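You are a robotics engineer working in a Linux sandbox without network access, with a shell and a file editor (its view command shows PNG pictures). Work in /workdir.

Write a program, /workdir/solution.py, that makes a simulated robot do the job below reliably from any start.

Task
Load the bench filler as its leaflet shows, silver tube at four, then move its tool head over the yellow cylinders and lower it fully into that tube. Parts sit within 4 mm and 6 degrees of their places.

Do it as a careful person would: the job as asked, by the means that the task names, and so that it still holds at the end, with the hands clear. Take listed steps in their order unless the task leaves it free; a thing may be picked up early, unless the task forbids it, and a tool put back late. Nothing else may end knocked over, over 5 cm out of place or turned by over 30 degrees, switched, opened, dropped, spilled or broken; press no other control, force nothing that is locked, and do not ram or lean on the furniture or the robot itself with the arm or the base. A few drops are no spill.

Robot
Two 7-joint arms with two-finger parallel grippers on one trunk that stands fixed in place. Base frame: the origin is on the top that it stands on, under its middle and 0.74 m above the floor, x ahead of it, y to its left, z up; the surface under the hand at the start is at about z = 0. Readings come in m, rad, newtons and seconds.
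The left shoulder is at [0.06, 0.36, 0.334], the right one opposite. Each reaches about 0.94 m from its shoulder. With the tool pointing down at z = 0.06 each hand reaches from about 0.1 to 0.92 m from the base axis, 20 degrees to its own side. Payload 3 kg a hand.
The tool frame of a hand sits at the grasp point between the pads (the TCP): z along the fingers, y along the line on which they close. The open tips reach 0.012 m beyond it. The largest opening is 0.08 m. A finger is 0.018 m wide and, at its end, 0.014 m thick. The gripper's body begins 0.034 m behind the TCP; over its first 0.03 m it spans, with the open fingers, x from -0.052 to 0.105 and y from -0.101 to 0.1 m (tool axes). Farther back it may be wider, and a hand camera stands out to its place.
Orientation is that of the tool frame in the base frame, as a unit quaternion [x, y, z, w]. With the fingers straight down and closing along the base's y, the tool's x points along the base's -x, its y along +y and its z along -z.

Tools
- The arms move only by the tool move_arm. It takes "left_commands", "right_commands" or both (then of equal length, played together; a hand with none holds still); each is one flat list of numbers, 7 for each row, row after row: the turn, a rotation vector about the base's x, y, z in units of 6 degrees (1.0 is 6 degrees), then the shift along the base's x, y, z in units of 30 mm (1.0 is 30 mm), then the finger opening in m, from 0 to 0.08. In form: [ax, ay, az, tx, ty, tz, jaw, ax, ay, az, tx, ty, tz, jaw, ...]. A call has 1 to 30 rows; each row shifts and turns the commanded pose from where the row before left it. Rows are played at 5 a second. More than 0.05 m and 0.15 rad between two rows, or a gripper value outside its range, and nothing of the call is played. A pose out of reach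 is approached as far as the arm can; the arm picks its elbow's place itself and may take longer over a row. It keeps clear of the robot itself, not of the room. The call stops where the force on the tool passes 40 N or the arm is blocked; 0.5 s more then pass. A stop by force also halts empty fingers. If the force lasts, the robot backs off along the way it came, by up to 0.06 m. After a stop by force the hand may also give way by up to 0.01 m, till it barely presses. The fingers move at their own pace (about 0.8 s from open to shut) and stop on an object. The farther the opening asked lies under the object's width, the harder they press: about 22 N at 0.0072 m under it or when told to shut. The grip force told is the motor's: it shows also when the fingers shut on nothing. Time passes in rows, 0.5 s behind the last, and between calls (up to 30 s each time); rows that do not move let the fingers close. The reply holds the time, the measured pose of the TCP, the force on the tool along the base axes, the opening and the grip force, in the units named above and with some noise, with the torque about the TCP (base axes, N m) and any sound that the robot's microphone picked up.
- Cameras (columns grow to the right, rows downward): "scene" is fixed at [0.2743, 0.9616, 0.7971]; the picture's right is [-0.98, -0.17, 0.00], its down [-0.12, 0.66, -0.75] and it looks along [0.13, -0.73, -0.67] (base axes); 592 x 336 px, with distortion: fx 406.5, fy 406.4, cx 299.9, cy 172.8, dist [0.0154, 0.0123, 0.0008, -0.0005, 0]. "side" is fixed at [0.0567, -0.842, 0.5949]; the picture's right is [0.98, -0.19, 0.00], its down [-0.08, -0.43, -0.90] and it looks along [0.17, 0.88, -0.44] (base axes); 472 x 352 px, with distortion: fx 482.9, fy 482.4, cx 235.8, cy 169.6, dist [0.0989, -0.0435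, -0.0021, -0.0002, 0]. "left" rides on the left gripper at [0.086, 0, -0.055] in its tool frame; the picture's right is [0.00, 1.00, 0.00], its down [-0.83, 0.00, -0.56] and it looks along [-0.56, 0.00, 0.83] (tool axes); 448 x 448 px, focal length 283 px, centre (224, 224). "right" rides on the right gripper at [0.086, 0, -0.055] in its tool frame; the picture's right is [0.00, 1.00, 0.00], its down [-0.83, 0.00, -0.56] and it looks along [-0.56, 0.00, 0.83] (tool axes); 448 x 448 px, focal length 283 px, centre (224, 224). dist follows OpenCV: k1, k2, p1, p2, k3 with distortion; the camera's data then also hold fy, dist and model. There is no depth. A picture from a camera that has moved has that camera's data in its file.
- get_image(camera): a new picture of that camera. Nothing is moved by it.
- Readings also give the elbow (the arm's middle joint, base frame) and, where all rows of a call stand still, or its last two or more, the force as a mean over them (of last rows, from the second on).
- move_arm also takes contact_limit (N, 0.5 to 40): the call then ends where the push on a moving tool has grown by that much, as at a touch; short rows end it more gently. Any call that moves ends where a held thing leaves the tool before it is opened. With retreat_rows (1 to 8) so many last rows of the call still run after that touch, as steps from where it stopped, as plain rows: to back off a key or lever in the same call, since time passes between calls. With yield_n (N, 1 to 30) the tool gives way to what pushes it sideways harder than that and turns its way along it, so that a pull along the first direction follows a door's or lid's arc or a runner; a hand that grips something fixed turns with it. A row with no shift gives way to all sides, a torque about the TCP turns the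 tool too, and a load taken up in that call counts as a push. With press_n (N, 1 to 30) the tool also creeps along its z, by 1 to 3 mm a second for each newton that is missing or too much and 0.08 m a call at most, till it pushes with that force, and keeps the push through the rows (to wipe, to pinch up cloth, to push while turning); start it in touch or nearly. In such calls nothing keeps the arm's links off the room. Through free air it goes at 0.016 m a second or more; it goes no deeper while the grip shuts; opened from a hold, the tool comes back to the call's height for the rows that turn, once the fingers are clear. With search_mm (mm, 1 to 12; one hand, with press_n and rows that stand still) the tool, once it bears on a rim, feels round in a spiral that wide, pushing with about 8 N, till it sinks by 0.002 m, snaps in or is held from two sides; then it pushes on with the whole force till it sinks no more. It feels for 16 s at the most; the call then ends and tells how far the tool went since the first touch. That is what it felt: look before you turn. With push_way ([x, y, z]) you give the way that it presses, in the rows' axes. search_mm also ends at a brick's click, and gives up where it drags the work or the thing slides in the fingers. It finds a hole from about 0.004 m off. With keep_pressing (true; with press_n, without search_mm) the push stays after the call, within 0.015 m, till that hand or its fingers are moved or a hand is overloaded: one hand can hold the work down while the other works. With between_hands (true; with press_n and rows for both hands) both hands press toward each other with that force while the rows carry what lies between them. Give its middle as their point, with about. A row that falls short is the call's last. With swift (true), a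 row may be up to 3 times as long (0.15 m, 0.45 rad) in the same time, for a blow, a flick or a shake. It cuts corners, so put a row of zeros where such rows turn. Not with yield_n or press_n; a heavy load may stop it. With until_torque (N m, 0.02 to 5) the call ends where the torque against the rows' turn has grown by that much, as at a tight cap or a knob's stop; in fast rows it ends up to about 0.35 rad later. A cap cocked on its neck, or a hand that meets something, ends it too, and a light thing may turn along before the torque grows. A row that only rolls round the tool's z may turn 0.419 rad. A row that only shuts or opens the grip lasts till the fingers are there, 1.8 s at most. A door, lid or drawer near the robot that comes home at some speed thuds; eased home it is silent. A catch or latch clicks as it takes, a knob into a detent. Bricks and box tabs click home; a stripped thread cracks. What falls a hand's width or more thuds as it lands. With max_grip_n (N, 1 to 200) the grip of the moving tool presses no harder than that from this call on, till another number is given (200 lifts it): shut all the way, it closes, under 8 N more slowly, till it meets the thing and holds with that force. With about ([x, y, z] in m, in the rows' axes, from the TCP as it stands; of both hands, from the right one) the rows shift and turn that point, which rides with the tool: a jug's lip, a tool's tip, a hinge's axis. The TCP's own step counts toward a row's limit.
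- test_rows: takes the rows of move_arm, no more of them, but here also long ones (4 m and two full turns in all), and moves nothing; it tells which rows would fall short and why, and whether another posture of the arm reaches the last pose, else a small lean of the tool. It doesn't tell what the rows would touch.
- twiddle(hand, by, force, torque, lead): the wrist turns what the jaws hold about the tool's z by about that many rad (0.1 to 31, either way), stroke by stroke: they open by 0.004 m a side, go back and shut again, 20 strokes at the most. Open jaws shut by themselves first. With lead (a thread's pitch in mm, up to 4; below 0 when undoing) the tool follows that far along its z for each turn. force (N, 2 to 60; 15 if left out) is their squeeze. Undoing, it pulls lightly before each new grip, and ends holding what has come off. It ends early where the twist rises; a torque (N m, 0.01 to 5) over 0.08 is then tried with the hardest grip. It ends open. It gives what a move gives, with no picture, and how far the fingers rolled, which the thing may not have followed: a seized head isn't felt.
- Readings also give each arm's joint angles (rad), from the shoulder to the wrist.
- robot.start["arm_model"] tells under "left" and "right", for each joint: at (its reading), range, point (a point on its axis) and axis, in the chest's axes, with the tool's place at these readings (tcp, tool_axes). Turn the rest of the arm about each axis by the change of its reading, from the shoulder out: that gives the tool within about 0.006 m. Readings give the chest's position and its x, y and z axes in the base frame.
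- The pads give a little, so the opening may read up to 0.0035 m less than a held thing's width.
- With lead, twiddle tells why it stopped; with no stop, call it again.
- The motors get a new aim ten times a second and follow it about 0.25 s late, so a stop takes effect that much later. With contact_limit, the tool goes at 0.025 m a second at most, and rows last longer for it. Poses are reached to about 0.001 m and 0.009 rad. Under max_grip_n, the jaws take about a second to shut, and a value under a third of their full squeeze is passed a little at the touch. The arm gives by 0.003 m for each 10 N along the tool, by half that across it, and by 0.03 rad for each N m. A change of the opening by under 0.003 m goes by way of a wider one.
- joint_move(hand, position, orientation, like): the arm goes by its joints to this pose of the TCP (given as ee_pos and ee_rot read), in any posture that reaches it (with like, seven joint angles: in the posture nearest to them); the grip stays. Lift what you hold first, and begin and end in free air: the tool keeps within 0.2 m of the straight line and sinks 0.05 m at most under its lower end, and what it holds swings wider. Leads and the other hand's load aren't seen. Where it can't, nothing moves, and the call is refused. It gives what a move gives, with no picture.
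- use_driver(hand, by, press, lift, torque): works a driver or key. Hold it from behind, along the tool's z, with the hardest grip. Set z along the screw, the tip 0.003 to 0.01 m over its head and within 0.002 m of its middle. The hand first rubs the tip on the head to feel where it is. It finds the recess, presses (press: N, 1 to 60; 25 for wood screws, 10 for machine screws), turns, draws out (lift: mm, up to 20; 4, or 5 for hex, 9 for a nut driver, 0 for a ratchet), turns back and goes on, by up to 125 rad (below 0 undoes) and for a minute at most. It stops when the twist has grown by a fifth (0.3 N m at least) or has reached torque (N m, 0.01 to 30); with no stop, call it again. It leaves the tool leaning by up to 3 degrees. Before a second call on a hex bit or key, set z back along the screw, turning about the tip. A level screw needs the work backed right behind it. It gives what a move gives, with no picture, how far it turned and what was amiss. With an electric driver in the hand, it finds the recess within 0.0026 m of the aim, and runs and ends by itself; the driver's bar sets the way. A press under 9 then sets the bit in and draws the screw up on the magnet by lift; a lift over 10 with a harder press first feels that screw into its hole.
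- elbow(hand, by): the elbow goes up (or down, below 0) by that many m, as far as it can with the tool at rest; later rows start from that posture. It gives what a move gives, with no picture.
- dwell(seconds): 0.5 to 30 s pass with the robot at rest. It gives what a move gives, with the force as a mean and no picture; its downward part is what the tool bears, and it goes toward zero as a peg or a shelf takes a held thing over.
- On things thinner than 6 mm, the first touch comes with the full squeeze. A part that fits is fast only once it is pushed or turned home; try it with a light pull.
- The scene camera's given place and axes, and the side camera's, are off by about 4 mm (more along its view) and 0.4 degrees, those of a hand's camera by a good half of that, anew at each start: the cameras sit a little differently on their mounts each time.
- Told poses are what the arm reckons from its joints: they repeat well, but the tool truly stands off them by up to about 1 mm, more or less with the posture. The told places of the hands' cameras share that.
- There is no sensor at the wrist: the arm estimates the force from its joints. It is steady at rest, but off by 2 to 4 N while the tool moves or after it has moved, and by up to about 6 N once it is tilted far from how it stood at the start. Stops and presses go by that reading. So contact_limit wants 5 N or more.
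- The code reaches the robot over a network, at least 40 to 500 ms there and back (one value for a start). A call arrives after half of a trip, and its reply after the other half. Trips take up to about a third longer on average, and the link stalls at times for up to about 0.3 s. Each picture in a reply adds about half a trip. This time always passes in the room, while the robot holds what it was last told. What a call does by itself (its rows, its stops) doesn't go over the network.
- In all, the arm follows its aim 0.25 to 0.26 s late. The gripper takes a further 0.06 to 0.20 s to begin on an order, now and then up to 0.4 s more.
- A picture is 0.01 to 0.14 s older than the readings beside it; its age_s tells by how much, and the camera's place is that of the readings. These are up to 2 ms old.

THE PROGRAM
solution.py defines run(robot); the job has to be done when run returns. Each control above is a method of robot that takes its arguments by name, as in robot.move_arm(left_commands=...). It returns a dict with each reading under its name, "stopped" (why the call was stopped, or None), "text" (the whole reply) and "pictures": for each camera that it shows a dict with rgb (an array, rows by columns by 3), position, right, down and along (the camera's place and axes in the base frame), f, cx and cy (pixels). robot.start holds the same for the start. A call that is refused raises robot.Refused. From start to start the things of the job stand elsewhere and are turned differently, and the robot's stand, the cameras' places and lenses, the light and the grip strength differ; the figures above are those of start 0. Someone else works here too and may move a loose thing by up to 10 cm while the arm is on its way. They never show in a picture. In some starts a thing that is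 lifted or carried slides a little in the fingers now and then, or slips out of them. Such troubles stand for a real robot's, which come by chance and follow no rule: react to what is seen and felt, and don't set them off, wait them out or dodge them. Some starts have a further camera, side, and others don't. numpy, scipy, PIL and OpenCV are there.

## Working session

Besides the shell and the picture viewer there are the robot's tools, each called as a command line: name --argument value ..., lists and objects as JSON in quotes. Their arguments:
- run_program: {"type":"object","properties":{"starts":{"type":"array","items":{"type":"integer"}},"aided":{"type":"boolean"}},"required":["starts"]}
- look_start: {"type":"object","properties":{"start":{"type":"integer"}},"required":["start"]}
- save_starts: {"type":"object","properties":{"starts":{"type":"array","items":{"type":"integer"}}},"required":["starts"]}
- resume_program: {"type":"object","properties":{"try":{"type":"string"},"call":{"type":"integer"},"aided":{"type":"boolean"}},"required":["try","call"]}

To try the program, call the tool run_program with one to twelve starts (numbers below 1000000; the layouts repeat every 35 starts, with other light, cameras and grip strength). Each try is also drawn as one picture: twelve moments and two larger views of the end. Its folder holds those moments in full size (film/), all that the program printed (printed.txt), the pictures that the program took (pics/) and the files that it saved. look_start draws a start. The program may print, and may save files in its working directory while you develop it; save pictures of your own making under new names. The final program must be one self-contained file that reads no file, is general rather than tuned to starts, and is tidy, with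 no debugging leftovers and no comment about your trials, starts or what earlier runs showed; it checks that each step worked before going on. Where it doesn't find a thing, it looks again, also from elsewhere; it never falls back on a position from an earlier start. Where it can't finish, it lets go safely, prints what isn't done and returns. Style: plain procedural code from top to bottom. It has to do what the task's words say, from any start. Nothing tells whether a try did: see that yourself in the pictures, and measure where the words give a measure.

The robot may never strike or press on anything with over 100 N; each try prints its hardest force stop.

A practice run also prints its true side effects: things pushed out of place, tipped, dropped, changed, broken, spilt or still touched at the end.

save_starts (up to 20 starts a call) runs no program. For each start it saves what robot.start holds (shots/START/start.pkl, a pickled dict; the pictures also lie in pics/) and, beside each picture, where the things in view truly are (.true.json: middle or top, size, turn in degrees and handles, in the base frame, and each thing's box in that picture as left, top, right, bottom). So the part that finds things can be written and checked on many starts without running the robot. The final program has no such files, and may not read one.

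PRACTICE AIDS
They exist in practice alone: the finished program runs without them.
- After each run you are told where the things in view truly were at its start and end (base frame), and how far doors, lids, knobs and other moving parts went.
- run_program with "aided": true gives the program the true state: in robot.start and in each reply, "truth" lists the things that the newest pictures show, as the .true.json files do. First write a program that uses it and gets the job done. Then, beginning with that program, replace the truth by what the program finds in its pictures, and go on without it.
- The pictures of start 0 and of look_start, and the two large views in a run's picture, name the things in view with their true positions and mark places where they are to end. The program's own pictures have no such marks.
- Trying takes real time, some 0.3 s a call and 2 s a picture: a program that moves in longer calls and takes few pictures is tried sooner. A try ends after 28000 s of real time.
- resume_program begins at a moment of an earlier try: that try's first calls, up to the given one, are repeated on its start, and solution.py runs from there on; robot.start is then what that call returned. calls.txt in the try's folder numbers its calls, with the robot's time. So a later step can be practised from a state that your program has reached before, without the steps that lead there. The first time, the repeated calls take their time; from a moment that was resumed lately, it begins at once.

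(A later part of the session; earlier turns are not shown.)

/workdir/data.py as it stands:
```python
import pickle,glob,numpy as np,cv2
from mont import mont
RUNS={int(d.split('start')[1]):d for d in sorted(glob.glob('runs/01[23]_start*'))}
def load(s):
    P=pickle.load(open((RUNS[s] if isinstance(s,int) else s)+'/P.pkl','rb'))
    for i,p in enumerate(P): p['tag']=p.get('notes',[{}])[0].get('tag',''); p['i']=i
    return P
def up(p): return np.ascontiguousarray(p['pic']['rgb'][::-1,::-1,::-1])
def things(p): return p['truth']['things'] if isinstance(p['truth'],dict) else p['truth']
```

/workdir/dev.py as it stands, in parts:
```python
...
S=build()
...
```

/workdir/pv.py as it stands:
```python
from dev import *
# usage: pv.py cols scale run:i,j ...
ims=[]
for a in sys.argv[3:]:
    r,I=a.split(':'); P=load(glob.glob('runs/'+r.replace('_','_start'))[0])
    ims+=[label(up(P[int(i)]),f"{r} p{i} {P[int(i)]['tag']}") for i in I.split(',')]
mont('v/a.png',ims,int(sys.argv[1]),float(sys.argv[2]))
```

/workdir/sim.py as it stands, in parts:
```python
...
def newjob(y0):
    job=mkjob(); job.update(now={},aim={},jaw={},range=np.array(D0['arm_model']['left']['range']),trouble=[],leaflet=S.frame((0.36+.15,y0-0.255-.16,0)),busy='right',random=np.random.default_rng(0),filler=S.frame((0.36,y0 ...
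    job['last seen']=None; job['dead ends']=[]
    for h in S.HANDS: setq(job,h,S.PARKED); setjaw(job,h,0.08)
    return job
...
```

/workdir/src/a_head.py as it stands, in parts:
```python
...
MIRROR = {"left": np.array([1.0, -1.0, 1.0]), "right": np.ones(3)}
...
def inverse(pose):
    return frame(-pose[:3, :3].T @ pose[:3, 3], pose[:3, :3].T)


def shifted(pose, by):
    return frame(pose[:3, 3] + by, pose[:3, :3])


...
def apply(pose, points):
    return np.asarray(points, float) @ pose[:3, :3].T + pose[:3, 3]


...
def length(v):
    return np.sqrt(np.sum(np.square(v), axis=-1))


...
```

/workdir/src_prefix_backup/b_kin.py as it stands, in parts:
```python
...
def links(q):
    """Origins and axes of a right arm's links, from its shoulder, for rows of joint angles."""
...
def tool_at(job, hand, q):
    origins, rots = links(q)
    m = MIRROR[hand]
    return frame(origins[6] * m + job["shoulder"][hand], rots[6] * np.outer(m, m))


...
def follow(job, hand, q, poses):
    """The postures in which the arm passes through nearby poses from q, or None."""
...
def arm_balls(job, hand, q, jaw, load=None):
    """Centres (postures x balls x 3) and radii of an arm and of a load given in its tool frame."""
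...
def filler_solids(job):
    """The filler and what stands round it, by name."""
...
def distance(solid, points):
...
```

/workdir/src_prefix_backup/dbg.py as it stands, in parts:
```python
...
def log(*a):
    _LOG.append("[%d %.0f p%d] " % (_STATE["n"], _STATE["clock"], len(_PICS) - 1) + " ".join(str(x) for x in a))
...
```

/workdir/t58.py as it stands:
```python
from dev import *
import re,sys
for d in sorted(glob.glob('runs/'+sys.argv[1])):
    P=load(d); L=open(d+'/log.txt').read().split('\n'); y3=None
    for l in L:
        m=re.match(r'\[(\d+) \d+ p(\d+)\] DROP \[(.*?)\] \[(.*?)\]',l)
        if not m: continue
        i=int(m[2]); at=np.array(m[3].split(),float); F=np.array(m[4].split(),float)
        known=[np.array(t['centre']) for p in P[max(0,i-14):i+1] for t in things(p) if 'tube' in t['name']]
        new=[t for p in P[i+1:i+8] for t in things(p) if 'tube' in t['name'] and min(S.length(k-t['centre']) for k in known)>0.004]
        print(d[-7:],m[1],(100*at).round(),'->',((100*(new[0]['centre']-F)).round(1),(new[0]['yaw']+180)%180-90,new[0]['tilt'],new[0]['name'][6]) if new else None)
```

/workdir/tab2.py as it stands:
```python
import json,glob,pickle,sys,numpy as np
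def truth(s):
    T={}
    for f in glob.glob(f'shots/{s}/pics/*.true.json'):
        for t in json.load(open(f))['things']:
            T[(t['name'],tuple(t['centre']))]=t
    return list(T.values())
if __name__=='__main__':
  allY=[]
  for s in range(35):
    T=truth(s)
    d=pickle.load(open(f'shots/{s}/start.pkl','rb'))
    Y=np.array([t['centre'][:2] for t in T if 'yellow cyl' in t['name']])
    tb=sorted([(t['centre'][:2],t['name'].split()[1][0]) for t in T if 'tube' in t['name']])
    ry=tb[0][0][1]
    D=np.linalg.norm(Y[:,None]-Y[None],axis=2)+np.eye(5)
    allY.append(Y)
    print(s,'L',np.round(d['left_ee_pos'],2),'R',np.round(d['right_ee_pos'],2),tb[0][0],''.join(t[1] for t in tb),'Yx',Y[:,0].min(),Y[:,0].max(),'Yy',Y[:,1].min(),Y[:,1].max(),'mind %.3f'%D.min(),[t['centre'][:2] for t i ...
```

run_program --starts '[1,3,4,8,9,10]' --aided true

```text
start 1: the program ran to its end; ended at 1720 s after 933 calls; force stops 0; side effects: none; picture: runs/029_start1/film.png
truly, at the start (base frame, m): small yellow cylinder middle [0.178, -0.073, 0.035], turned 80.0 degrees; short black tube middle [0.239, 0.57, 0.063], turned -90.0 degrees; small yellow cylinder middle [0.229, -0.179, 0.035], turned 109.0 degrees; short black tube middle [0.471, 0.57, 0.063], turned -90.0 degrees; small yellow cylinder middle [0.241, 0.051, 0.035], turned -131.0 degrees; short black tube middle [0.355, 0.57, 0.063], turned -90.0 degrees; small yellow cylinder middle [0.388, -0.211, 0.035], turned -164.0 degrees; short silver tube middle [0.297, 0.57, 0.063], turned -90.0 degrees; small yellow cylinder middle [0.348, -0.08, 0.035], turned 39.0 degrees; short black tube middle [0.413, 0.57, 0.063], turned -90.0 degrees; filler tool head middle [0.361, 0.45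, 0.249], slid to 0.0 (shut 0.0, open 0.04); filler carriage middle [0.415, 0.45, 0.182], slid to 0.0 (shut 0.0, open 0.407); yellow hose plug middle [0.375, -0.37, 0.008], turned -90.0 degrees; yellow hose plug middle [0.375, -0.29, 0.008], turned -90.0 degrees; blue hose plug middle [0.375, -0.43, 0.008], turned -90.0 degrees; hose chart middle [0.624, -0.54, 0.133], turned -90.0 degrees
truly, at the end (base frame, m): small yellow cylinder middle [0.36, 0.195, 0.051], turned -180.0 degrees; short black tube middle [0.358, 0.043, 0.086], turned 170.0 degrees; small yellow cylinder middle [0.36, 0.119, 0.051], turned -90.0 degrees; short black tube middle [0.359, 0.195, 0.086], turned -4.0 degrees; small yellow cylinder middle [0.36, 0.347, 0.051], turned 0.0 degrees; short black tube middle [0.36, 0.271, 0.086], turned 122.0 degrees; small yellow cylinder middle [0.359, 0.044, 0.051], turned -90.0 degrees; short silver tube middle [0.36, 0.119, 0.086], turned -76.0 degrees; small yellow cylinder middle [0.36, 0.271, 0.051], turned 180.0 degrees; short black tube middle [0.361, 0.347, 0.086], turned 86.0 degrees; filler tool head middle [0.361, 0.45, 0.249], slid to 0.0 (shut 0.0, open 0.04); filler carriage middle [0.415, 0.45, 0.182], slid to 0.0002 (shut 0.0, open 0.407)
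truly, parts that move: filler tool head slides from 0 (shut) to 40 (open) mm: 0 at the start, 0 to 8.3 on the way, 0 at the end; filler carriage slides from 0 (shut) to 407 (open) mm: 0 at the start, 0 to 217.6 on the way, 0.2 at the end
Done: the filler is loaded and its head is down in the silver tube.

start 3: the program ran to its end; ended at 1750 s after 777 calls; force stops 0; side effects: bf tube4 was dropped, not set down; bf tube2 was dropped, not set down; bf tube3 was dropped, not set down; bf tube1 was dropped, not set down; picture: runs/029_start3/film.png
truly, at the start (base frame, m): small yellow cylinder middle [0.082, 0.204, 0.035], turned -112.0 degrees; short black tube middle [0.239, 0.67, 0.063], turned -90.0 degrees; small yellow cylinder middle [0.166, 0.02, 0.035], turned -126.0 degrees; short black tube middle [0.471, 0.67, 0.063], turned -90.0 degrees; small yellow cylinder middle [0.298, -0.018, 0.035], turned -108.0 degrees; short black tube middle [0.355, 0.67, 0.063], turned -90.0 degrees; small yellow cylinder middle [0.384, -0.098, 0.035], turned 4.0 degrees; short silver tube middle [0.297, 0.67, 0.063], turned -90.0 degrees; small yellow cylinder middle [0.429, 0.0, 0.035], turned -84.0 degrees; short black tube middle [0.413, 0.67, 0.063], turned -90.0 degrees; filler tool head middle [0.361, 0.55, 0.249], slid to 0.0 (shut 0.0, open 0.04); filler carriage middle [0.415, 0.55, 0.182], slid to 0.0 (shut 0.0, open 0.407); filler leaflet middle [0.606, 0.164, 0.133], turned -88.0 degrees; hose chart middle [0.624, -0.44, 0.133], turned -90.0 degrees; yellow hose plug middle [0.375, -0.19, 0.008], turned -90.0 degrees; yellow hose plug middle [0.375, -0.27, 0.008], turned -90.0 degrees
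truly, at the end (base frame, m): small yellow cylinder middle [0.36, 0.143, 0.051], turned -180.0 degrees; short black tube middle [0.721, 0.567, 0.013], turned -166.0 degrees; small yellow cylinder middle [0.359, 0.295, 0.051], turned -90.0 degrees; short black tube middle [0.358, 0.447, 0.086], turned -45.0 degrees; small yellow cylinder middle [0.36, 0.371, 0.051], turned -91.0 degrees; short black tube middle [0.36, 0.143, 0.086], turned 94.0 degrees; small yellow cylinder middle [0.36, 0.219, 0.051], turned 0.0 degrees; short silver tube middle [0.36, 0.219, 0.086], turned -86.0 degrees; small yellow cylinder middle [0.359, 0.447, 0.051], turned 0.0 degrees; short black tube middle [0.36, 0.295, 0.086], turned -116.0 degrees; filler tool head middle [0.361, 0.55, 0.249], slid to 0.0 (shut 0.0, open 0.04); filler carriage middle [0.415, 0.55, 0.182], slid to 0.0 (shut 0.0, open 0.407)
truly, parts that move: filler tool head slides from 0 (shut) to 40 (open) mm: 0 at the start, 0 to 0 on the way, 0 at the end; filler carriage slides from 0 (shut) to 407 (open) mm: 0 at the start, 0 to 0 on the way, 0 at the end
Not done: setting the tubes into the holders

start 4: the program ran to its end; ended at 1848 s after 955 calls; force stops 0; side effects: bf tube4 was dropped, not set down; bf tube2 was dropped, not set down; bf tube0 was dropped, not set down; bf tube3 was dropped, not set down; bf tube1 was dropped, not set down; picture: runs/029_start4/film.png
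truly, at the start (base frame, m): small yellow cylinder middle [0.142, 0.072, 0.035], turned -177.0 degrees; short black tube middle [0.239, 0.57, 0.063], turned -90.0 degrees; small yellow cylinder middle [0.242, -0.076, 0.035], turned 13.0 degrees; short black tube middle [0.471, 0.57, 0.063], turned -90.0 degrees; small yellow cylinder middle [0.351, -0.071, 0.035], turned 166.0 degrees; short black tube middle [0.355, 0.57, 0.063], turned -90.0 degrees; small yellow cylinder middle [0.382, -0.209, 0.035], turned 42.0 degrees; short silver tube middle [0.297, 0.57, 0.063], turned -90.0 degrees; small yellow cylinder middle [0.432, -0.094, 0.035], turned -93.0 degrees; short black tube middle [0.413, 0.57, 0.063], turned -90.0 degrees; yellow hose plug middle [0.375, -0.29, 0.008], turned -90.0 degrees; hose chart middle [0.624, -0.54, 0.133], turned -90.0 degrees; filler carriage middle [0.415, 0.45, 0.182], slid to 0.0 (shut 0.0, open 0.407); filler tool head middle [0.361, 0.45, 0.249], slid to 0.0 (shut 0.0, open 0.04); filler leaflet middle [0.599, 0.018, 0.133], turned -94.0 degrees
truly, at the end (base frame, m): small yellow cylinder middle [0.36, 0.347, 0.051], turned 0.0 degrees; short black tube middle [0.361, 0.044, 0.086], turned 4.0 degrees; small yellow cylinder middle [0.36, 0.195, 0.051], turned 90.0 degrees; short black tube middle [0.36, 0.27, 0.086], turned -19.0 degrees; small yellow cylinder middle [0.359, 0.271, 0.051], turned 180.0 degrees; short black tube middle [0.36, 0.196, 0.086], turned -133.0 degrees; small yellow cylinder middle [0.36, 0.044, 0.051], turned 90.0 degrees; short silver tube middle [0.359, 0.12, 0.086], turned 8.0 degrees; small yellow cylinder middle [0.36, 0.119, 0.051], turned -89.0 degrees; short black tube middle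 [0.36, 0.346, 0.086], turned -33.0 degrees; filler tool head middle [0.361, 0.45, 0.249], slid to 0.0 (shut 0.0, open 0.04); filler carriage middle [0.415, 0.45, 0.182], slid to 0.0 (shut 0.0, open 0.407)
truly, parts that move: filler carriage slides from 0 (shut) to 407 (open) mm: 0 at the start, 0 to 218 on the way, 0 at the end; filler tool head slides from 0 (shut) to 40 (open) mm: 0 at the start, 0 to 0 on the way, 0 at the end
Done: the filler is loaded and its head is down in the silver tube.

start 8: the program ran to its end; ended at 2026 s after 1006 calls; force stops 0; side effects: bf tube2 was dropped, not set down; bf tube0 was dropped, not set down; bf tube4 was dropped, not set down; bf tube3 was dropped, not set down; picture: runs/029_start8/film.png
truly, at the start (base frame, m): small yellow cylinder middle [0.262, -0.039, 0.035], turned 7.0 degrees; short black tube middle [0.239, 0.57, 0.063], turned -90.0 degrees; small yellow cylinder middle [0.101, -0.168, 0.035], turned 166.0 degrees; short black tube middle [0.471, 0.57, 0.063], turned -90.0 degrees; small yellow cylinder middle [0.35, -0.066, 0.035], turned 178.0 degrees; short black tube middle [0.355, 0.57, 0.063], turned -90.0 degrees; small yellow cylinder middle [0.296, -0.216, 0.035], turned 150.0 degrees; short silver tube middle [0.297, 0.57, 0.063], turned -90.0 degrees; small yellow cylinder middle [0.437, -0.168, 0.035], turned 88.0 degrees; short black tube middle [0.413, 0.57, 0.063], turned -90.0 degrees; filler leaflet middle [0.614, 0.02, 0.133], turned -90.0 degrees; hose chart middle [0.624, -0.54, 0.133], turned -90.0 degrees; yellow hose plug middle [0.375, -0.37, 0.008], turned -90.0 degrees; yellow hose plug middle [0.375, -0.29, 0.008], turned -90.0 degrees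; blue hose plug middle [0.375, -0.43, 0.008], turned -90.0 degrees; filler tool head middle [0.361, 0.45, 0.249], slid to 0.0 (shut 0.0, open 0.04)
truly, at the end (base frame, m): small yellow cylinder middle [0.359, 0.347, 0.051], turned 90.0 degrees; short black tube middle [0.36, 0.043, 0.086], turned -116.0 degrees; small yellow cylinder middle [0.359, 0.043, 0.051], turned -90.0 degrees; short black tube middle [0.471, 0.57, 0.063], turned -90.0 degrees; small yellow cylinder middle [0.36, 0.272, 0.051], turned 0.0 degrees; short black tube middle [0.36, 0.273, 0.086], turned -153.0 degrees; small yellow cylinder middle [0.359, 0.118, 0.051], turned -90.0 degrees; short silver tube middle [0.359, 0.118, 0.086], turned -103.0 degrees; small yellow cylinder middle [0.36, 0.196, 0.051], turned 180.0 degrees; short black tube middle [0.186, 0.215, 0.013], turned 90.0 degrees; filler tool head middle [0.361, 0.45, 0.249], slid to 0.0 (shut 0.0, open 0.04); filler carriage middle [0.415, 0.45, 0.182], slid to -0.0 (shut 0.0, open 0.407); filler leaflet middle [0.614, 0.02, 0.133], turned -90.0 degrees
truly, parts that move: filler tool head slides from 0 (shut) to 40 (open) mm: 0 at the start, 0 to 0 on the way, 0 at the end; filler carriage slides from 0 (shut) to 407 (open) mm: 0 at the start, 0 to 218.6 on the way, -0 at the end
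^^^^^^^^
  File "solution.py", line 1794, in tube_views
    views.append(compared(shoot(job, before["hand"]), before))
                          ~~~~~^^^^^^^^^^^^^^^^^^^^^
  File "solution.py", line 937, in shoot
    picture = job["robot"].get_image(camera=hand)["pictures"][hand]
              ~~~~~~~~~~~~~~~~~~~~~~^^^^^^^^^^^^^
  File "solution.py", line 2279, in f
    if _STATE["n"] > 1000 or time.process_time() - _STATE["t"] > 900: raise RuntimeError("dev budget")
                                                                      ^^^^^^^^^^^^^^^^^^^^^^^^^^^^^^^^
RuntimeError: dev budget

start 9: the program ran to its end; ended at 1958 s after 1001 calls; force stops 0; side effects: bf tube3 on the floor; bf tube0 was dropped, not set down; bf tube4 was dropped, not set down; bf tube2 was dropped, not set down; bf tube3 was dropped, not set down; picture: runs/029_start9/film.png
truly, at the start (base frame, m): small yellow cylinder middle [0.167, -0.081, 0.035], turned -108.0 degrees; short black tube middle [0.239, 0.57, 0.063], turned -90.0 degrees; small yellow cylinder middle [0.188, -0.226, 0.035], turned 39.0 degrees; short black tube middle [0.471, 0.57, 0.063], turned -90.0 degrees; small yellow cylinder middle [0.282, -0.082, 0.035], turned -73.0 degrees; short black tube middle [0.355, 0.57, 0.063], turned -90.0 degrees; small yellow cylinder middle [0.352, -0.197, 0.035], turned -47.0 degrees; short silver tube middle [0.297, 0.57, 0.063], turned -90.0 degrees; small yellow cylinder middle [0.43, -0.08, 0.035], turned -70.0 degrees; short black tube middle [0.413, 0.57, 0.063], turned -90.0 degrees; filler tool head middle [0.361, 0.45, 0.249], slid to 0.0 (shut 0.0, open 0.04); filler carriage middle [0.415, 0.45, 0.182], slid to 0.0 (shut 0.0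, open 0.407); hose chart middle [0.624, -0.54, 0.133], turned -90.0 degrees; yellow hose plug middle [0.375, -0.37, 0.008], turned -90.0 degrees; blue hose plug middle [0.375, -0.43, 0.008], turned -90.0 degrees; yellow hose plug middle [0.375, -0.29, 0.008], turned -90.0 degrees
truly, at the end (base frame, m): small yellow cylinder middle [0.36, 0.195, 0.051], turned 0.0 degrees; short black tube middle [0.361, 0.042, 0.086], turned 42.0 degrees; small yellow cylinder middle [0.361, 0.043, 0.051], turned 180.0 degrees; short black tube middle [0.36, 0.27, 0.086], turned -87.0 degrees; small yellow cylinder middle [0.36, 0.271, 0.051], turned 0.0 degrees; short black tube middle [0.361, 0.196, 0.086], turned 99.0 degrees; small yellow cylinder middle [0.36, 0.119, 0.051], turned 90.0 degrees; short silver tube middle [-0.211, 0.246, -0.727], turned 54.0 degrees; small yellow cylinder middle [0.36, 0.347, 0.051], turned -90.0 degrees; short black tube middle [0.36, 0.348, 0.086], turned 140.0 degrees; filler tool head middle [0.361, 0.45, 0.249], slid to 0.0 (shut 0.0, open 0.04); filler leaflet middle [0.614, 0.02, 0.133], turned -90.0 degrees; filler carriage middle [0.415, 0.45, 0.182], slid to 0.0 (shut 0.0, open 0.407)
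truly, parts that move: filler tool head slides from 0 (shut) to 40 (open) mm: 0 at the start, 0 to 0 on the way, 0 at the end; filler carriage slides from 0 (shut) to 407 (open) mm: 0 at the start, 0 to 216.3 on the way, 0 at the end
nt_move(
                 ~~~~~~~~~~~~~~~~~~~~~~~^
        hand=hand, position=aim[:3, 3].tolist(), like=q.tolist(),
        ^^^^^^^^^^^^^^^^^^^^^^^^^^^^^^^^^^^^^^^^^^^^^^^^^^^^^^^^^
        orientation=Rotation.from_matrix(aim[:3, :3]).as_quat().tolist())
        ^^^^^^^^^^^^^^^^^^^^^^^^^^^^^^^^^^^^^^^^^^^^^^^^^^^^^^^^^^^^^^^^^
  File "solution.py", line 2279, in f
    if _STATE["n"] > 1000 or time.process_time() - _STATE["t"] > 900: raise RuntimeError("dev budget")
                                                                      ^^^^^^^^^^^^^^^^^^^^^^^^^^^^^^^^
RuntimeError: dev budget

start 10: the program ran to its end; ended at 2305 s after 1039 calls; force stops 1, the hardest at 40 N; side effects: bf tube4 on the floor; bf tube1 is still touched; bf tube3 was dropped, not set down; bf tube0 was dropped, not set down; bf tube2 was dropped, not set down; bf tube4 was dropped, not set down; picture: runs/029_start10/film.png
truly, at the start (base frame, m): small yellow cylinder middle [0.24, 0.03, 0.035], turned -163.0 degrees; short black tube middle [0.239, 0.62, 0.063], turned -90.0 degrees; small yellow cylinder middle [0.247, -0.191, 0.035], turned -116.0 degrees; short black tube middle [0.471, 0.62, 0.063], turned -90.0 degrees; small yellow cylinder middle [0.352, -0.015, 0.035], turned -105.0 degrees; short black tube middle [0.355, 0.62, 0.063], turned -90.0 degrees; small yellow cylinder middle [0.343, -0.109, 0.035], turned -22.0 degrees; short silver tube middle [0.297, 0.62, 0.063], turned -90.0 degrees; small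 yellow cylinder middle [0.443, -0.042, 0.035], turned 8.0 degrees; short black tube middle [0.413, 0.62, 0.063], turned -90.0 degrees; filler leaflet middle [0.611, 0.101, 0.133], turned -90.0 degrees; yellow hose plug middle [0.375, -0.24, 0.008], turned -90.0 degrees; yellow hose plug middle [0.375, -0.32, 0.008], turned -90.0 degrees; filler tool head middle [0.361, 0.5, 0.249], slid to 0.0 (shut 0.0, open 0.04); filler carriage middle [0.415, 0.5, 0.182], slid to 0.0 (shut 0.0, open 0.407); blue hose plug middle [0.375, -0.38, 0.008], turned -90.0 degrees
truly, at the end (base frame, m): small yellow cylinder middle [0.359, 0.321, 0.051], turned -90.0 degrees; short black tube middle [0.36, 0.093, 0.086], turned -61.0 degrees; small yellow cylinder middle [0.36, 0.093, 0.051], turned -90.0 degrees; short black tube middle [0.36, 0.245, 0.17], turned 64.0 degrees; small yellow cylinder middle [0.359, 0.397, 0.051], turned 90.0 degrees; short black tube middle [0.19, 0.312, 0.013], turned -152.0 degrees; small yellow cylinder middle [0.36, 0.169, 0.051], turned 90.0 degrees; short silver tube middle [0.382, 0.534, 0.019], turned -142.0 degrees; small yellow cylinder middle [0.36, 0.245, 0.051], turned 0.0 degrees; short black tube middle [-1.05, 0.429, -0.727], turned 1.0 degrees; filler tool head middle [0.361, 0.5, 0.249], slid to 0.0 (shut 0.0, open 0.04); filler carriage middle [0.415, 0.5, 0.182], slid to -0.0 (shut 0.0, open 0.407); filler leaflet middle [0.611, 0.101, 0.133], turned -90.0 degrees
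truly, parts that move: filler tool head slides from 0 (shut) to 40 (open) mm: 0 at the start, 0 to 0 on the way, 0 at the end; filler carriage slides from 0 (shut) to 407 (open) mm: 0 at the start, 0 to 217.2 on the way, -0 at the end
nt_move(
                 ~~~~~~~~~~~~~~~~~~~~~~~^
        hand=hand, position=aim[:3, 3].tolist(), like=q.tolist(),
        ^^^^^^^^^^^^^^^^^^^^^^^^^^^^^^^^^^^^^^^^^^^^^^^^^^^^^^^^^
        orientation=Rotation.from_matrix(aim[:3, :3]).as_quat().tolist())
        ^^^^^^^^^^^^^^^^^^^^^^^^^^^^^^^^^^^^^^^^^^^^^^^^^^^^^^^^^^^^^^^^^
  File "solution.py", line 2279, in f
    if _STATE["n"] > 1000 or time.process_time() - _STATE["t"] > 900: raise RuntimeError("dev budget")
                                                                      ^^^^^^^^^^^^^^^^^^^^^^^^^^^^^^^^
RuntimeError: dev budget
```

```bash
cd /workdir && python t58.py '029*' | sed 's/array//; s/  */ /g'; cat tr.py | head -30; python tr.py '029*' | cut -c1-1500
```

```text
_start1 206 [ -0. -15. 22.] -> (([ 5.4, -17.1, 1.9]), 82.0, 90, 'b')
_start1 297 [-9. 19. 28.] -> (([-11. , 24.8, 1.3]), -76.0, 90, 's')
_start1 389 [-4. 2. 23.] -> (([-14.4, 3.9, 1.3]), -11.0, 90, 'b')
_start1 468 [ 1. 38. 23.] -> (([-3.6, 29. , 1.9]), -59.0, 90, 'b')
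_start1 640 [-11. 23. 28.] -> (([-18.4, 23.8, 1.3]), -20.0, 90, 'b')
start10 210 [-5. 7. 27.] -> (([-26.9, 2.2, 1.3]), -48.0, 90, 'b')
start10 508 [-9. 23. 31.] -> (([-2.9, 22.2, 1.9]), -4.0, 90, 's')
start10 694 [-6. 3. 23.] -> (([-15.4, 11.8, 1.3]), 7.0, 90, 'b')
start10 802 [-9. 8. 26.] -> (([-120.7, 18.8, -72.7]), -89.0, 90, 'b')
start10 855 [-7. 3. 24.] -> (([-14.5, -0.2, 1.3]), 23.0, 90, 'b')
_start3 211 [ 2. -2. 26.] -> (([36.1, 27.2, 1.3]), -76.0, 90, 'b')
_start3 269 [ -7. -12. 24.] -> (([-16.4, -9.3, 1.3]), -20.0, 90, 'b')
_start3 368 [-7. 10. 27.] -> (([-7.9, 18.8, 1.3]), -84.0, 90, 's')
_start3 473 [-5. 40. 28.] -> (([-6.6, 51.7, 1.3]), -90.0, 90, 'b')
_start3 601 [-11. 24. 28.] -> (([-31.8, 30.8, 1.3]), 50.0, 90, 'b')
_start4 200 [-11. 33. 28.] -> (([-3.7, 27.7, 1.9]), -34.0, 90, 'b')
_start4 369 [-5. -6. 23.] -> (([-15.1, -6.9, 1.3]), 14.0, 90, 's')
_start4 439 [-11. 23. 28.] -> (([-11.4, 23.4, 5.8]), 89.0, 0, 'b')
_start4 529 [-8. 15. 27.] -> (([-13.5, 9.8, 1.3]), 55.0, 90, 'b')
_start4 654 [-9. 24. 31.] -> (([-11. , 15.7, 1.3]), 33.0, 90, 'b')
_start8 220 [-6. -1. 26.] -> (([-11.2, 5.3, 1.3]), -43.0, 90, 'b')
_start8 308 [-9. 24. 31.] -> (([ 1.5, 21.3, 1.9]), -3.0, 90, 's')
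_start8 355 [-11. 23. 28.] -> (([-9.2, 14. , 1.3]), -75.0, 90, 'b')
_start8 945 [-4. 1. 23.] -> (([-17.3, 1.9, 1.3]), -1.0, 90, 'b')
_start9 197 [-11. 21. 28.] -> (([-10.2, 14.6, 1.3]), -84.0, 90, 'b')
_start9 368 [-9. 23. 31.] -> (([-57.1, 5.1, -72.7]), -36.0, 90, 's')
_start9 423 [-8. 30. 28.] -> (([-7.1, 30.7, 5.8]), -64.0, 0, 'b')
_start9 502 [-9. 26. 31.] -> (([-13.6, 16.1, 1.3]), 70.0, 90, 'b')
_start9 922 [ 1. 40. 26.] -> (([ 0.9, 46.5, 1.3]), -90.0, 90, 'b')
# tube story of a run in the filler's frame (cm): events and true tube moves
import sys,re,glob
from data import *
for d in sorted(sum([glob.glob(f'runs/{a}') for a in sys.argv[1].split(',')],[])):
    P=load(d); ev=[]; kind=sys.argv[2] if len(sys.argv)>2 else 'tube'; seen=[]; txt=open(d+'/log.txt').read()
    F=np.array(re.search(r'rms \S+ \[([^\]]*)\]',txt)[1].split(),float); cm=lambda v:str([round(100*x) for x in v]).replace(', ',','); fc=lambda v:cm(np.array(v)-F[:len(v)])
    for p in P:
        for t in things(p) if p['truth'] else []:
            c=np.array(t['centre'])
            if ('tube' if kind=='tube' else 'yellow cyl') in t['name'] and (t['tilt']>4 or kind=='tube' and min(abs(c[2]-.063),abs(c[2]-.086))>.0015):
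                if not any(np.abs(c-s).max()<0.012 for s in seen): seen.append(c); ev.append((p['n']+.5,f"p{p['i']}{t['name'][6]}{fc(c)}"+f"t{t['tilt']}"*(t['tilt']!=90)))
    looks=0
    for l in txt.split('\n'):
        m=re.match(r'\[(\d+) (\d+) p-?\d+\] +(look|DROP|PUSH|NOT GRIPPED|no route|LOST|CARRY '+kind+'|TEXT.*passed|TEXT.*blocked|TEXT.*leant|NO BYPASS|UNCLEAR|REFUSED|RISE CUT|Trace|slid)(.*)',l)
        if not m: continue
        k,r=m[3],m[4]; f=[float(x) for x in re.findall(r'-?\d+\.\d*',r)]
        if k=='look': looks+=1; continue
        s={'DROP':lambda:'\n DROP'+cm(f[:3]),'PUSH':lambda:f'P{r.split()[1][0]}{f[0]:.0f}'+fc(f[1:3])+cm(f[7:9]),'CARRY '+kind:lambda:f'C{r.split()[1][0]}{f[0]:.0f}'+fc(f[1:4])+'>'+fc(f[7:9])}.get(k,lambda:('LEANT' if 'leant' in k else 'FORCE' if 'TEXT' in k else k)+'@'+m[1]*(k!='REFUSED'))()
        if looks>2 and any('DROP' in e[1] or 'LOST' in e[1] for e in ev): s=f'({looks} looks)'+s
        looks=0; ev.append((int(m[1]),s))
    out=[]
    for _,s in sorted(ev,key=lambda e:e[0]):
        if s not in out[-3:] and not(s.startswith('LOST') and out and 'DROP' in out[-1]): out.append(s)
    print('==',d,f'y0={F[1]+.255:.2f}',' '.join(out),f'({looks} looks)',open(d+'/printed.txt').read()[:8])
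== runs/029_start1 y0=0.45 Cl1[-12,38,11]>[0,-15] 
 DROP[0,-15,22] p45b[5,-17,2] (5 looks)Cr4[5,-21,2]>[0,0] LOST@242 p52b[1,3,18]t49 p53b[1,1,10]t82 (5 looks)Cl1[-1,-3,11]>[0,-15] p60b[0,-15,17]t1 p61b[0,-15,15]t0 Cl1[-6,38,11]>[0,-8] 
 DROP[-9,19,28] p64s[-11,25,1] (5 looks)Cl2[-12,29,2]>[-13,-8] REFUSED@ p71s[-13,-8,14]t0 p72s[-13,-8,13]t0 Cl1[-13,-8,10]>[0,-8] p73s[-13,-8,6]t0 p75s[0,-8,17]t1 p76s[0,-7,15]t1 Cl1[-1,38,11]>[0,0] 
 DROP[-4,2,23] p79b[-14,4,1] (5 looks)Cr3[-10,3,2]>[-7,-8] p86b[-13,-8,10] p87b[-12,-8,8]t89 Cr2[-17,-8,2]>[0,8] p88b[-12,-8,1] p90b[0,8,17]t9 p91b[0,8,15]t1 Cl2[5,38,11]>[0,0] 
 DROP[1,38,23] p94b[-4,29,2] (5 looks)Pl-2[-1,31][-3,-2] LEANT@497 LEANT@498 LEANT@499 LEANT@500 (5 looks)Pl0[-3,33][-3,-2] (6 looks)slid@554 Cl3[-8,29,2]>[-7,-8] NO BYPASS@570 REFUSED@ slid@596 Cr4[-17,-8,2]>[0,15] p121b[0,15,17]t1 p122b[0,15,15]t0 Cl1[11,38,11]>[0,0] 
 DROP[-11,23,28] p125b[-18,24,1] (6 looks)slid@675 Pl2[-16,20][1,4] p134b[-18,26,1] (5 looks)Cl4[-14,26,2]>[-10,-15] NO BYPASS@716 LOST@716 (5 looks)Cl4[-13,25,2]>[-10,-15] REFUSED@ Cl5[-13,25,2]>[-16,-15] Pl1[-14,22][0,8] Pl2[-14,22][0,8] p147b[-20,31,1] (5 looks)Cl4[-17,34,2]>[-7,-20] NO BYPASS@785 REFUSED@ p153b[-13,-20,10] p154b[-13,-20,8] p155b[-13,-20,1] slid@811 Cl4[-17,-20,2]>[0,0] REFUSED@ p159b[0,0,17]t7 p160b[0,0,15]t2 p166b[-13,-20,14]t2 p167b[-13,-20,12]t1 Cl0[-13,-20,10]>[0,0] p168b[-13,-20,6]t0 (1 looks) Done: th
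== runs/029_start10 y0=0.50 REFUSED@ Cl1[-12,38,11]>[0,-15] 
 DROP[-5,7,27] p41b[-27,2,1] (10 looks)Pl-9[-24,-1][8,-1] (10 looks)Pr-5[-22,2][-9,-8] p64b[-33,-2,1] (5 looks)Pl-12[-38,-7][12,-2] REFUSED@ Pl-11[-37,-7][12,-2] (5 looks)Cr4[-32,-8,2]>[0,-15] p76b[3,-15,16]t143 p77b[0,-15,16]t178 p78b[0,-15,14]t177 p84b[-14,-8,13]t173 p85b[-14,-8,11]t173 p89b[-14,-21,13]t164 p90b[-14,-21,11]t164 p94b[-12,-18,1] (5 looks)Cl2[-15,-22,2]>[0,-15] p101b[0,-15,17]t1 Cl1[-6,38,11]>[0,-8] 
 DROP[-9,23,31] p105s[-3,22,2] (5 looks)Pl-2[-6,19][0,8] no route@534 Pl1[-6,19][0,4] p112s[-2,24,2] (5 looks)Pl-0[-7,23][2,4] p118s[-1,26,2] (11 looks)slid@615 Pl-1[-4,24][4,3] p131s[2,29,2] (11 looks)slid@675 Cl1[0,38,11]>[0,0] 
 DROP[-6,3,23] p144b[-15,12,1] (5 looks)Pl-9[-12,16][0,-12] REFUSED@ Pl-9[-12,15][0,-12] p151b[-17,7,1] (10 looks)Cl4[-15,3,2]>[-10,-25] REFUSED@ Cl5[-15,3,2]>[-16,-25] Cl1[5,38,11]>[0,0] 
 DROP[-9,8,26] p162b[-121,19,-73] p163b[-141,18,-73] (10 looks)Cl1[11,38,11]>[0,0] 
 DROP[-7,3,24] p174b[-14,0,1] (10 looks)Cl4[-14,1,2]>[0,0] REFUSED@ Cl3[-14,1,2]>[-13,-8] Cl4[-14,1,2]>[-13,-32] Cl4[-14,1,2]>[-13,-8] FORCE@921 NOT GRIPPED@922 (10 looks)Cl5[-10,1,2]>[-16,-25] REFUSED@ p197b[-13,-20,10] p198b[-13,-20,8]t89 Cr4[-11,-17,2]>[0,0] p199b[-13,-21,1] Trace@1001 (0 looks) nt_move(
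== runs/029_start3 y0=0.55 Cl1[-12,37,11]>[0,-15] 
 DROP[2,-2,26] p43b[36,27,1] (11 looks)Cl2[0,37,11]>[0,-15] 
 DROP[-7,-12,24] p56b[-16,-9,1] (11 looks)Cl3[-16,-9,2]>[-10,-3] p69b[-13,-8,8] Cl2[-15,-12,2]>[0,-15] p70b[-13,-8,1] p72b[0,-15,17]t0 p73b[0,-15,15]t0 Cl1[-6,37,11]>[0,-8] 
 DROP[-7,10,27] p76s[-8,19,1] (11 looks)Pl-5[-7,11][-1,8] p89s[-8,27,1] (11 looks)Cl2[5,37,11]>[0,0] 
 DROP[-5,40,28] p101b[-7,52,1] (11 looks)Cl4[-7,56,2]>[0,0] p114b[0,0,17]t1 p115b[0,0,15]t0 Cl3[-8,31,2]>[-13,-20] REFUSED@ LEANT@552 p118s[-13,-20,14]t0 p119s[-13,-20,13]t2 Cl1[-13,-20,10]>[0,-8] p120s[-13,-20,6]t0 p122s[0,-8,17]t1 p123s[0,-8,15]t0 Cl1[11,37,11]>[0,8] 
 DROP[-11,24,28] p126b[-32,31,1] (11 looks)Cl4[-29,34,2]>[-7,-20] NO BYPASS@653 REFUSED@ p139b[-13,-20,10] p140b[-12,-20,8]t89 Cr2[-17,-20,2]>[0,15] p141b[-12,-20,1] p143b[0,15,17]t0 p144b[0,15,15]t0 (22 looks) Not done
== runs/029_start4 y0=0.45 REFUSED@ Cl1[-12,37,11]>[0,-15] 
 DROP[-11,33,28] p44b[-4,28,2] (6 looks)slid@230 Pl-3[-5,32][-2,-3] p53b[-4,26,2] (5 looks)Cl3[-9,26,2]>[-7,-8] FORCE@271 FORCE@272 NOT GRIPPED@272 (5 looks)Cl4[-9,26,2]>[-19,-20] NO BYPASS@301 REFUSED@ p65b[-13,-20,10] p66b[-14,-20,8]t89 p67b[-14,-20,1] slid@327 Cl3[-9,-20,2]>[0,-15] p71b[0,-15,17]t0 p72b[0,-15,15]t1 Cl1[-6,38,11]>[0,-8] 
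 DROP[-5,-6,23] p75s[-15,-7,1] (5 looks)Cr2[-19,-8,2]>[0,-8] LOST@406 p82s[0,-8,16]t0 (5 looks)Cl1[-1,37,11]>[0,0] 
 DROP[-11,23,28] p90b[-11,23,6]t0 (5 looks)Cl4[-11,23,10]>[-13,-20] no route@466 Cl3[-11,23,10]>[-13,-20] REFUSED@ p97b[-13,-20,14]t0 p98b[-13,-20,13]t0 Cl0[-13,-20,10]>[0,0] p99b[-13,-20,6]t0 p101b[0,0,17]t1 p102b[0,0,15]t1 Cl1[5,38,11]>[0,8] 
 DROP[-8,15,27] p105b[-14,10,1] (5 looks)Pl1[-9,16][-2,-2] p112b[-15,8,1] (5 looks)Pl-3[-10,14][-7,-10] p118b[-21,-2,1] (5 looks)Cr5[-23,-6,2]>[0,15] REFUSED@ p124b[0,15,17]t1 p125b[0,15,15]t1 Cl1[11,38,11]>[0,8] 
 DROP[-9,24,31] p128b[-11,16,1] (5 looks)Cl4[-11,16,2]>[-16,-15] no route@682 Cl5[-11,16,2]>[-16,-15] REFUSED@ slid@701 Pl4[-5,20][-4,-3] p137b[-14,13,1] (5 looks)Pl2[-9,18][-2,-5] p143b[-17,9,1] (5 looks)Pl3[-11,14][-1,-2] (5 looks)Pl6[-11,12][-1,-2] no route@813 p155b[-18,7,1] (4 looks)Pr2[-17,11][1,-2] (5 looks)Pr-10[-18,10][0,-12] p166b[-16,-2,1] (6 looks)slid@902 Cl4[-18,-6,2]>[0,8] REFUSED@ p174b[0,8,17]t0 p175b[0,8,15]t0 (1 looks) Done: th
== runs/029_start8 y0=0.45 LOST@115 (12 looks)Cl1[-12,38,11]>[0,-15] 
 DROP[-6,-1,26] p47b[-11,5,1] (5 looks)Cl3[-14,8,2]>[-10,-3] REFUSED@ Cr4[-11,5,2]>[-10,-3] p54b[-13,-8,10] p55b[-13,-8,8] Cl2[-16,-11,2]>[0,-15] p56b[-14,-8,1] p58b[0,-15,17]t1 p59b[0,-15,15]t0 Cl1[-6,38,11]>[0,-8] 
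 DROP[-9,24,31] p62s[2,21,2] (5 looks)Pl5[-6,22][3,1] no route@343 Cl1[-1,38,11]>[0,0] p69s[4,21,2] 
 DROP[-11,23,28] p70b[-9,14,1] (5 looks)Pl1[-4,22][6,0] no route@378 slid@388 Pl-1[-4,22][4,0] p79s[8,21,2] (11 looks)Pl-2[-10,22][0,-9] p91b[-8,6,1] (11 looks)Pr1[-4,-3][0,4] (5 looks)Pl-1[15,19][-3,3] p109s[5,22,2] (11 looks)Pl-8[-3,22][4,0] (11 looks)Cl3[13,21,2]>[-13,-8] LOST@626 p133s[12,20,2]t96 (11 looks)Pl-0[-9,13][0,-11] p146b[-10,0,1] (11 looks)Cl1[16,21,2]>[-13,-8] p158s[-12,-5,16]t67 p159s[-13,-8,14]t1 p160s[-13,-8,12]t0 p161s[-13,-8,6]t0 slid@758 Cl1[-13,-8,10]>[0,-8] p165s[0,-8,17]t0 p166s[0,-8,15]t0 Cr5[-12,4,2]>[-16,-15] p169b[-13,-20,10] p170b[-13,-19,8]t89 Cr3[-11,-24,2]>[0,0] p171b[-13,-19,1] LOST@819 p173b[-15,-16,1] (5 looks)Cr3[-13,-20,2]>[0,8] LOST@854 p180b[-10,-15,1] (5 looks)Cl3[-13,-12,2]>[-7,-20] Cr3[-17,-20,2]>[0,8] p191b[2,9,17]t32 p192b[0,8,17]t1 p193b[0,8,16]t1 Cl2[5,38,11]>[0,0] 
 DROP[-4,1,23] p196b[-17,2,1] (5 looks)Cr3[-13,2,2]>[-7,-8] LOST@978 (4 looks)Trace@1001 (0 looks) ^^^^^^^^
== runs/029_start9 y0=0.45 Cl2[-12,38,11]>[0,-15] 
 DROP[-11,21,28] p43b[-10,15,1] (5 looks)Pr1[-7,11][-2,0] (6 looks)slid@256 Pl-4[-11,22][0,-12] p58b[-12,3,1] (5 looks)Pr-6[-8,-1][-4,0] p64b[-14,3,1] (6 looks)slid@328 Cl1[-15,-1,2]>[0,-15] p72b[0,-15,17]t1 p73b[0,-15,15]t0 Cl1[-6,37,11]>[0,-8] 
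 DROP[-9,23,31] p76s[-57,5,-73] (11 looks)Cl1[0,37,11]>[0,0] 
 DROP[-8,30,28] p89b[-7,31,6]t0 (11 looks)Cl3[-7,31,10]>[0,0] p102b[0,0,17]t0 p103b[0,0,15]t0 Cl1[5,37,11]>[0,8] 
 DROP[-9,26,31] p106b[-14,16,1] (11 looks)Pl-1[-14,23][0,-8] LEANT@552 LEANT@553 slid@563 Pl-3[-13,24][0,-11] (11 looks)Pl-1[-9,22][-4,-8] p133b[-17,7,1] (11 looks)Pl-2[-22,5][7,-3] p145b[-13,7,1] (11 looks)Pl-8[-14,14][0,-12] p157b[-11,-4,1] (11 looks)Pr0[-6,-3][-2,4] (11 looks)Pr-9[-8,-3][-7,-4] p181b[-17,-8,1] (12 looks)slid@873 Cr4[-15,-12,2]>[0,15] p195b[0,15,17]t5 p196b[0,15,15]t1 Cl2[11,38,11]>[0,8] 
 DROP[1,40,26] p200b[1,47,1] (11 looks)Cl3[1,51,2]>[0,8] p213b[0,8,17]t1 p214b[0,8,15]t1 (3 looks)Trace@1001 (0 looks) nt_move(
```

```bash
cd /workdir && cat > lg.py <<'EOF'
# log lines of a run between two calls
import sys,re,glob
for a in sys.argv[1:]:
    r,rng=a.split(':'); lo,hi=map(int,rng.split('-')); d='runs/'+r.replace('_','_start'); print('==',a)
    for l in open(d+'/log.txt').read().split('\n'):
        m=re.match(r'\[(\d+) ',l)
        if m and lo<=int(m[1])<=hi and not l.endswith('look'): print(re.sub(r'\s+',' ',l).replace('[ ','[').replace(', ',',')[:260])
EOF
python lg.py 029_1:490-502 029_3:548-554 029_9:546-555
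```

```text
== 029_1:490-502
[491 889 p99] jm left [0.4138 0.6491 0.2275] qerr 0.030 [-1.761,-0.3,1.117,2.536,0.264,0.707,-1.244]
[492 892 p99] jm left [0.3705 0.5989 0.1408] qerr 0.015 [-2.525,0.684,1.501,2.763,-0.585,0.452,-1.185]
[493 893 p99] jm left [0.3472 0.5024 0.0967] qerr 0.027 [-2.379,0.559,1.433,2.925,-0.728,0.347,-1.225]
[495 894 p100] locate tube 5 lying 0.91 true [0.323,0.485,0.019] err [-0.6 -0.3 0. ] tilt 90.0/90 yaw 0.0
[497 901 p100] TEXT move_arm stopped in row 1 (left hand): the arm was blocked (forearm on something outside); the commanded pose is now the measured one ['the left forearm leant on something,up to 22 N','stopped in row 1 (left hand): the arm was blocked (fore
[498 902 p100] TEXT move_arm None ['the left forearm leant on something,up to 38 N','hardest press of base,trunk or arm so far: 38 N']
[499 903 p100] TEXT move_arm stopped in row 3 (left hand): the arm was blocked (forearm on something outside); the commanded pose is now the measured one ['the left forearm leant on something,up to 44 N','heard: click','hardest press of base,trunk or arm so fa
[499 903 p100] forget tube 17 [0.2887 0.4631 0.019 ]
[500 905 p100] TEXT move_arm None ['the left forearm leant on something,up to 5 N','hardest press of base,trunk or arm so far: 40 N']
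[501 909 p100] TEXT joint_move None ['hardest press of base,trunk or arm so far: 40 N']
[501 909 p100] jm left [0.3176 0.6293 0.0835] qerr 0.009 [-2.456,0.653,1.164,2.852,-0.424,0.093,-1.957]
[502 912 p100] TEXT joint_move None ['hardest press of base,trunk or arm so far: 40 N']
[502 912 p100] jm left [0.4107 0.6158 0.1712] qerr 0.123 [-1.738,-0.127,1.1,2.623,0.592,0.586,-2.716]
== 029_3:548-554
[548 1235 p117] locate tube 5 lying 0.72 true [0.279,0.562,0.013] err [0.2 -0.2 0. ] tilt 90.0/90 yaw 0.0
[548 1235 p117] adjust [0.1 -0.3 0. ] [-0. 0. -0.1]
[550 1242 p117] forget tube 34 [0.2792 0.5618 0.013 ]
[551 1244 p117] bypass 5 price 1.47
[551 1244 p117] REFUSED joint_move it found no way there; nothing moved
[551 1244 p117] refused left [-1.42,-0.02,0.59,2.94,0.03,0.22,-2.4] [-0.04,-1.27,-1.3,2.81,0.44,1.16,1.35]
[552 1249 p117] TEXT joint_move stopped (left hand): the arm was blocked (forearm on something outside); the commanded pose is now the measured one ['the left forearm leant on something,up to 38 N','hardest press of base,trunk or arm so far: 33 N','stopped (le
[552 1249 p117] jm left [0.2722 0.6543 0.2791] qerr 1.875 [-1.415,-0.024,0.581,2.944,0.056,0.229,-2.4]
[552 1249 p117] put plan cost 1.27 [0.93 0.59 0.21 1.99 -0.23 2.15 -0.01]
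[553 1252 p117] TEXT joint_move None ['hardest press of base,trunk or arm so far: 33 N']
[553 1252 p117] jm left [0.2135 0.6682 0.1049] qerr 0.035 [-1.539,-0.038,0.461,2.82,-0.279,0.483,-2.323]
[554 1255 p117] TEXT joint_move None ['hardest press of base,trunk or arm so far: 33 N']
[554 1255 p117] jm left [0.3197 0.6465 0.5537] qerr 0.056 [-0.778,-0.501,-0.038,2.0,-0.016,1.639,-2.382]
== 029_9:546-555
[547 948 p117] locate tube 4 lying 0.96 true [0.224,0.356,0.013] err [-0.6 -1.1 0. ] tilt 90.0/90 yaw 0.0
[547 948 p117] locate tube 4 lying 0.33 true [0.224,0.356,0.013] err [7.1 -4.2 0. ] tilt 90.0/90 yaw 0.0
[547 948 p117] locate tube 4 lying 0.32 true [0.224,0.356,0.013] err [7.1 -4.6 0. ] tilt 90.0/90 yaw 0.0
[547 948 p117] FOUND 19 lying 4 0.96 shine 0.53 False [0.2234 0.3549 0.013 ]
[547 948 p117] PUSH tube left cost -0.67 [0.2243 0.4268 0.0307] [-0.17 0.3 -0.94] [0. -0.08 0. ] [0.31 0.19 -0.1 2.85 2.52 -0.42 1.34]
[549 979 p117] jm left [0.4981 0.0342 0.4165] qerr 0.025 [-0.061,-0.386,0.635,2.396,1.244,0.567,-1.676]
[550 982 p117] jm left [0.5164 0.262 0.2621] qerr 0.117 [-0.873,-0.314,1.312,2.466,2.41,-0.108,-0.817]
[551 985 p117] jm left [0.2376 0.2834 0.0791] qerr 0.012 [0.105,0.173,0.597,2.808,2.588,-0.333,1.492]
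[552 988 p117] TEXT joint_move stopped (left hand): the arm was blocked (forearm on something outside); the commanded pose is now the measured one ['the left forearm leant on something,up to 40 N','hardest press of base,trunk or arm so far: 40 N','stopped (lef
[552 988 p117] jm left [0.2243 0.4268 0.0907] qerr 0.030 [0.29,0.188,-0.073,2.848,2.517,-0.417,1.337]
[553 1000 p117] TEXT joint_move None ['the left forearm leant on something,up to 5 N','hardest press of base,trunk or arm so far: 40 N']
[553 1000 p117] jm left [0.2333 0.2941 0.145 ] qerr 0.085 [0.906,-0.155,0.14,2.99,2.435,-0.482,1.056]
[554 1002 p117] TEXT joint_move None ['hardest press of base,trunk or arm so far: 40 N']
[554 1002 p117] jm left [0.4277 0.2828 0.3159] qerr 0.015 [0.154,-0.763,0.051,2.981,1.285,0.436,0.134]
[555 1005 p117] TEXT joint_move None ['hardest press of base,trunk or arm so far: 40 N']
[555 1005 p117] jm left [0.2542 0.4621 0.3647] qerr 0.021 [-0.635,-1.374,-0.01,2.971,0.182,1.361,-0.834]
```

```bash
cd /workdir && grep -n "^497\|^498\|^499\|^496" runs/029_start1/calls.txt | cut -c1-200; cat > t63.py <<'EOF'
from sim import *
cases=[(.45,[-2.379,0.559,1.433,2.925,-0.728,0.347,-1.225],-0.06),(.55,[-1.415,-0.024,0.581,2.944,0.056,0.229,-2.4],0),(.45,[0.29,0.188,-0.073,2.848,2.517,-0.417,1.337],0)]
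for y0,q,dz in cases:
  job=newjob(y0); q=np.array(q)
  for d in sorted({0,dz/2,dz},reverse=True):
    if d: q=S.follow(job,'left',q,[S.shifted(T0,S.UP*d)])[0]
    else: T0=S.tool_at(job,'left',q)
    c,r=S.arm_balls(job,'left',q,0.02); o,R_=S.links(q); print(y0,q.round(2))
    for n,s in S.filler_solids(job).items():
        g=S.distance(s,c[0])-r
        if g[:11].min()<0.04:
            k=np.argmin(g[:11]); pts=S.apply(S.inverse(s[0]),np.random.default_rng(0).uniform(-1,1,(20000,3))*(s[1]+[s[2],s[2],0])); p=pts[np.argmin(S.length(pts-c[0,k]))]
            pa=(p-job['shoulder']['left'])*S.MIRROR['left']; print('  ',n,'ball',k,'gap %.3f'%g[k],'pt filler',S.apply(S.inverse(job['filler']),p).round(3),'in link4',((pa-o[4])@R_[4]).round(3),'in link3',((pa-o[3])@R_[3]).round(3))
EOF
python t63.py; python pv.py 3 1 029_1:100 029_3:117 029_9:118; ls runs/029_start1/film | head -20; pip list 2>/dev/null | grep -i -E "mujoco|robot|mesh|bullet|panda|franka"
```

```text
496:496 898.9 s move_arm
497:497 900.6 s move_arm
498:498 901.7 s move_arm
499:499 902.9 s move_arm
0.45 [-2.38  0.56  1.43  2.92 -0.73  0.35 -1.23]
   hopper ball 10 gap 0.039 pt filler [-0.029  0.279  0.287] in link4 [-0.072  0.084  0.062] in link3 [-0.081  0.111  0.446]
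0.45 [-2.11  0.51  1.16  2.9  -0.75  0.22 -1.23]
   hopper ball 10 gap 0.037 pt filler [-0.029  0.271  0.272] in link4 [-0.082  0.096  0.04 ] in link3 [-0.077  0.126  0.424]
   handle ball 10 gap 0.026 pt filler [-0.063  0.266  0.219] in link4 [-0.033  0.078  0.075] in link3 [-0.053  0.08   0.459]
0.45 [-1.82  0.52  0.86  2.86 -0.81  0.1  -1.2 ]
   hopper ball 10 gap 0.040 pt filler [-0.029  0.272  0.251] in link4 [-0.091  0.099  0.022] in link3 [-0.074  0.134  0.406]
   handle ball 10 gap 0.011 pt filler [-0.063  0.266  0.219] in link4 [-0.051  0.089  0.044] in link3 [-0.053  0.098  0.428]
0.55 [-1.42 -0.02  0.58  2.94  0.06  0.23 -2.4 ]
   hopper ball 10 gap -0.002 pt filler [-0.029  0.214  0.286] in link4 [-0.045  0.104  0.019] in link3 [-0.133  0.101  0.403]
   funnel ball 10 gap 0.023 pt filler [-0.022  0.227  0.249] in link4 [-0.051  0.101  0.058] in link3 [-0.139  0.099  0.442]
   handle ball 9 gap 0.035 pt filler [-0.063  0.245  0.219] in link4 [-0.033  0.058  0.084] in link3 [-0.119  0.056  0.468]
0.45 [ 0.29  0.19 -0.07  2.85  2.52 -0.42  1.34]
   column ball 10 gap 0.027 pt filler [0.04  0.24  0.257] in link4 [-0.043  0.149  0.006] in link3 [-0.135 -0.146  0.39 ]
   knob ball 10 gap 0.035 pt filler [0.042 0.242 0.287] in link4 [-0.04   0.153 -0.023] in link3 [-0.139 -0.148  0.361]
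   hopper ball 10 gap -0.003 pt filler [0.013 0.214 0.26 ] in link4 [-0.041  0.112  0.001] in link3 [-0.115 -0.115  0.385]
   funnel ball 10 gap 0.011 pt filler [0.018 0.227 0.25 ] in link4 [-0.048  0.123  0.012] in link3 [-0.116 -0.128  0.396]
   bracket ball 10 gap 0.032 pt filler [0.018 0.241 0.225] in link4 [-0.061  0.131  0.036] in link3 [-0.11  -0.142  0.42 ]
00_0s.png
01_46s.png
02_92s.png
03_149s.png
04_239s.png
05_375s.png
06_615s.png
07_761s.png
08_943s.png
09_1161s.png
10_1437s.png
11_1720s.png
```

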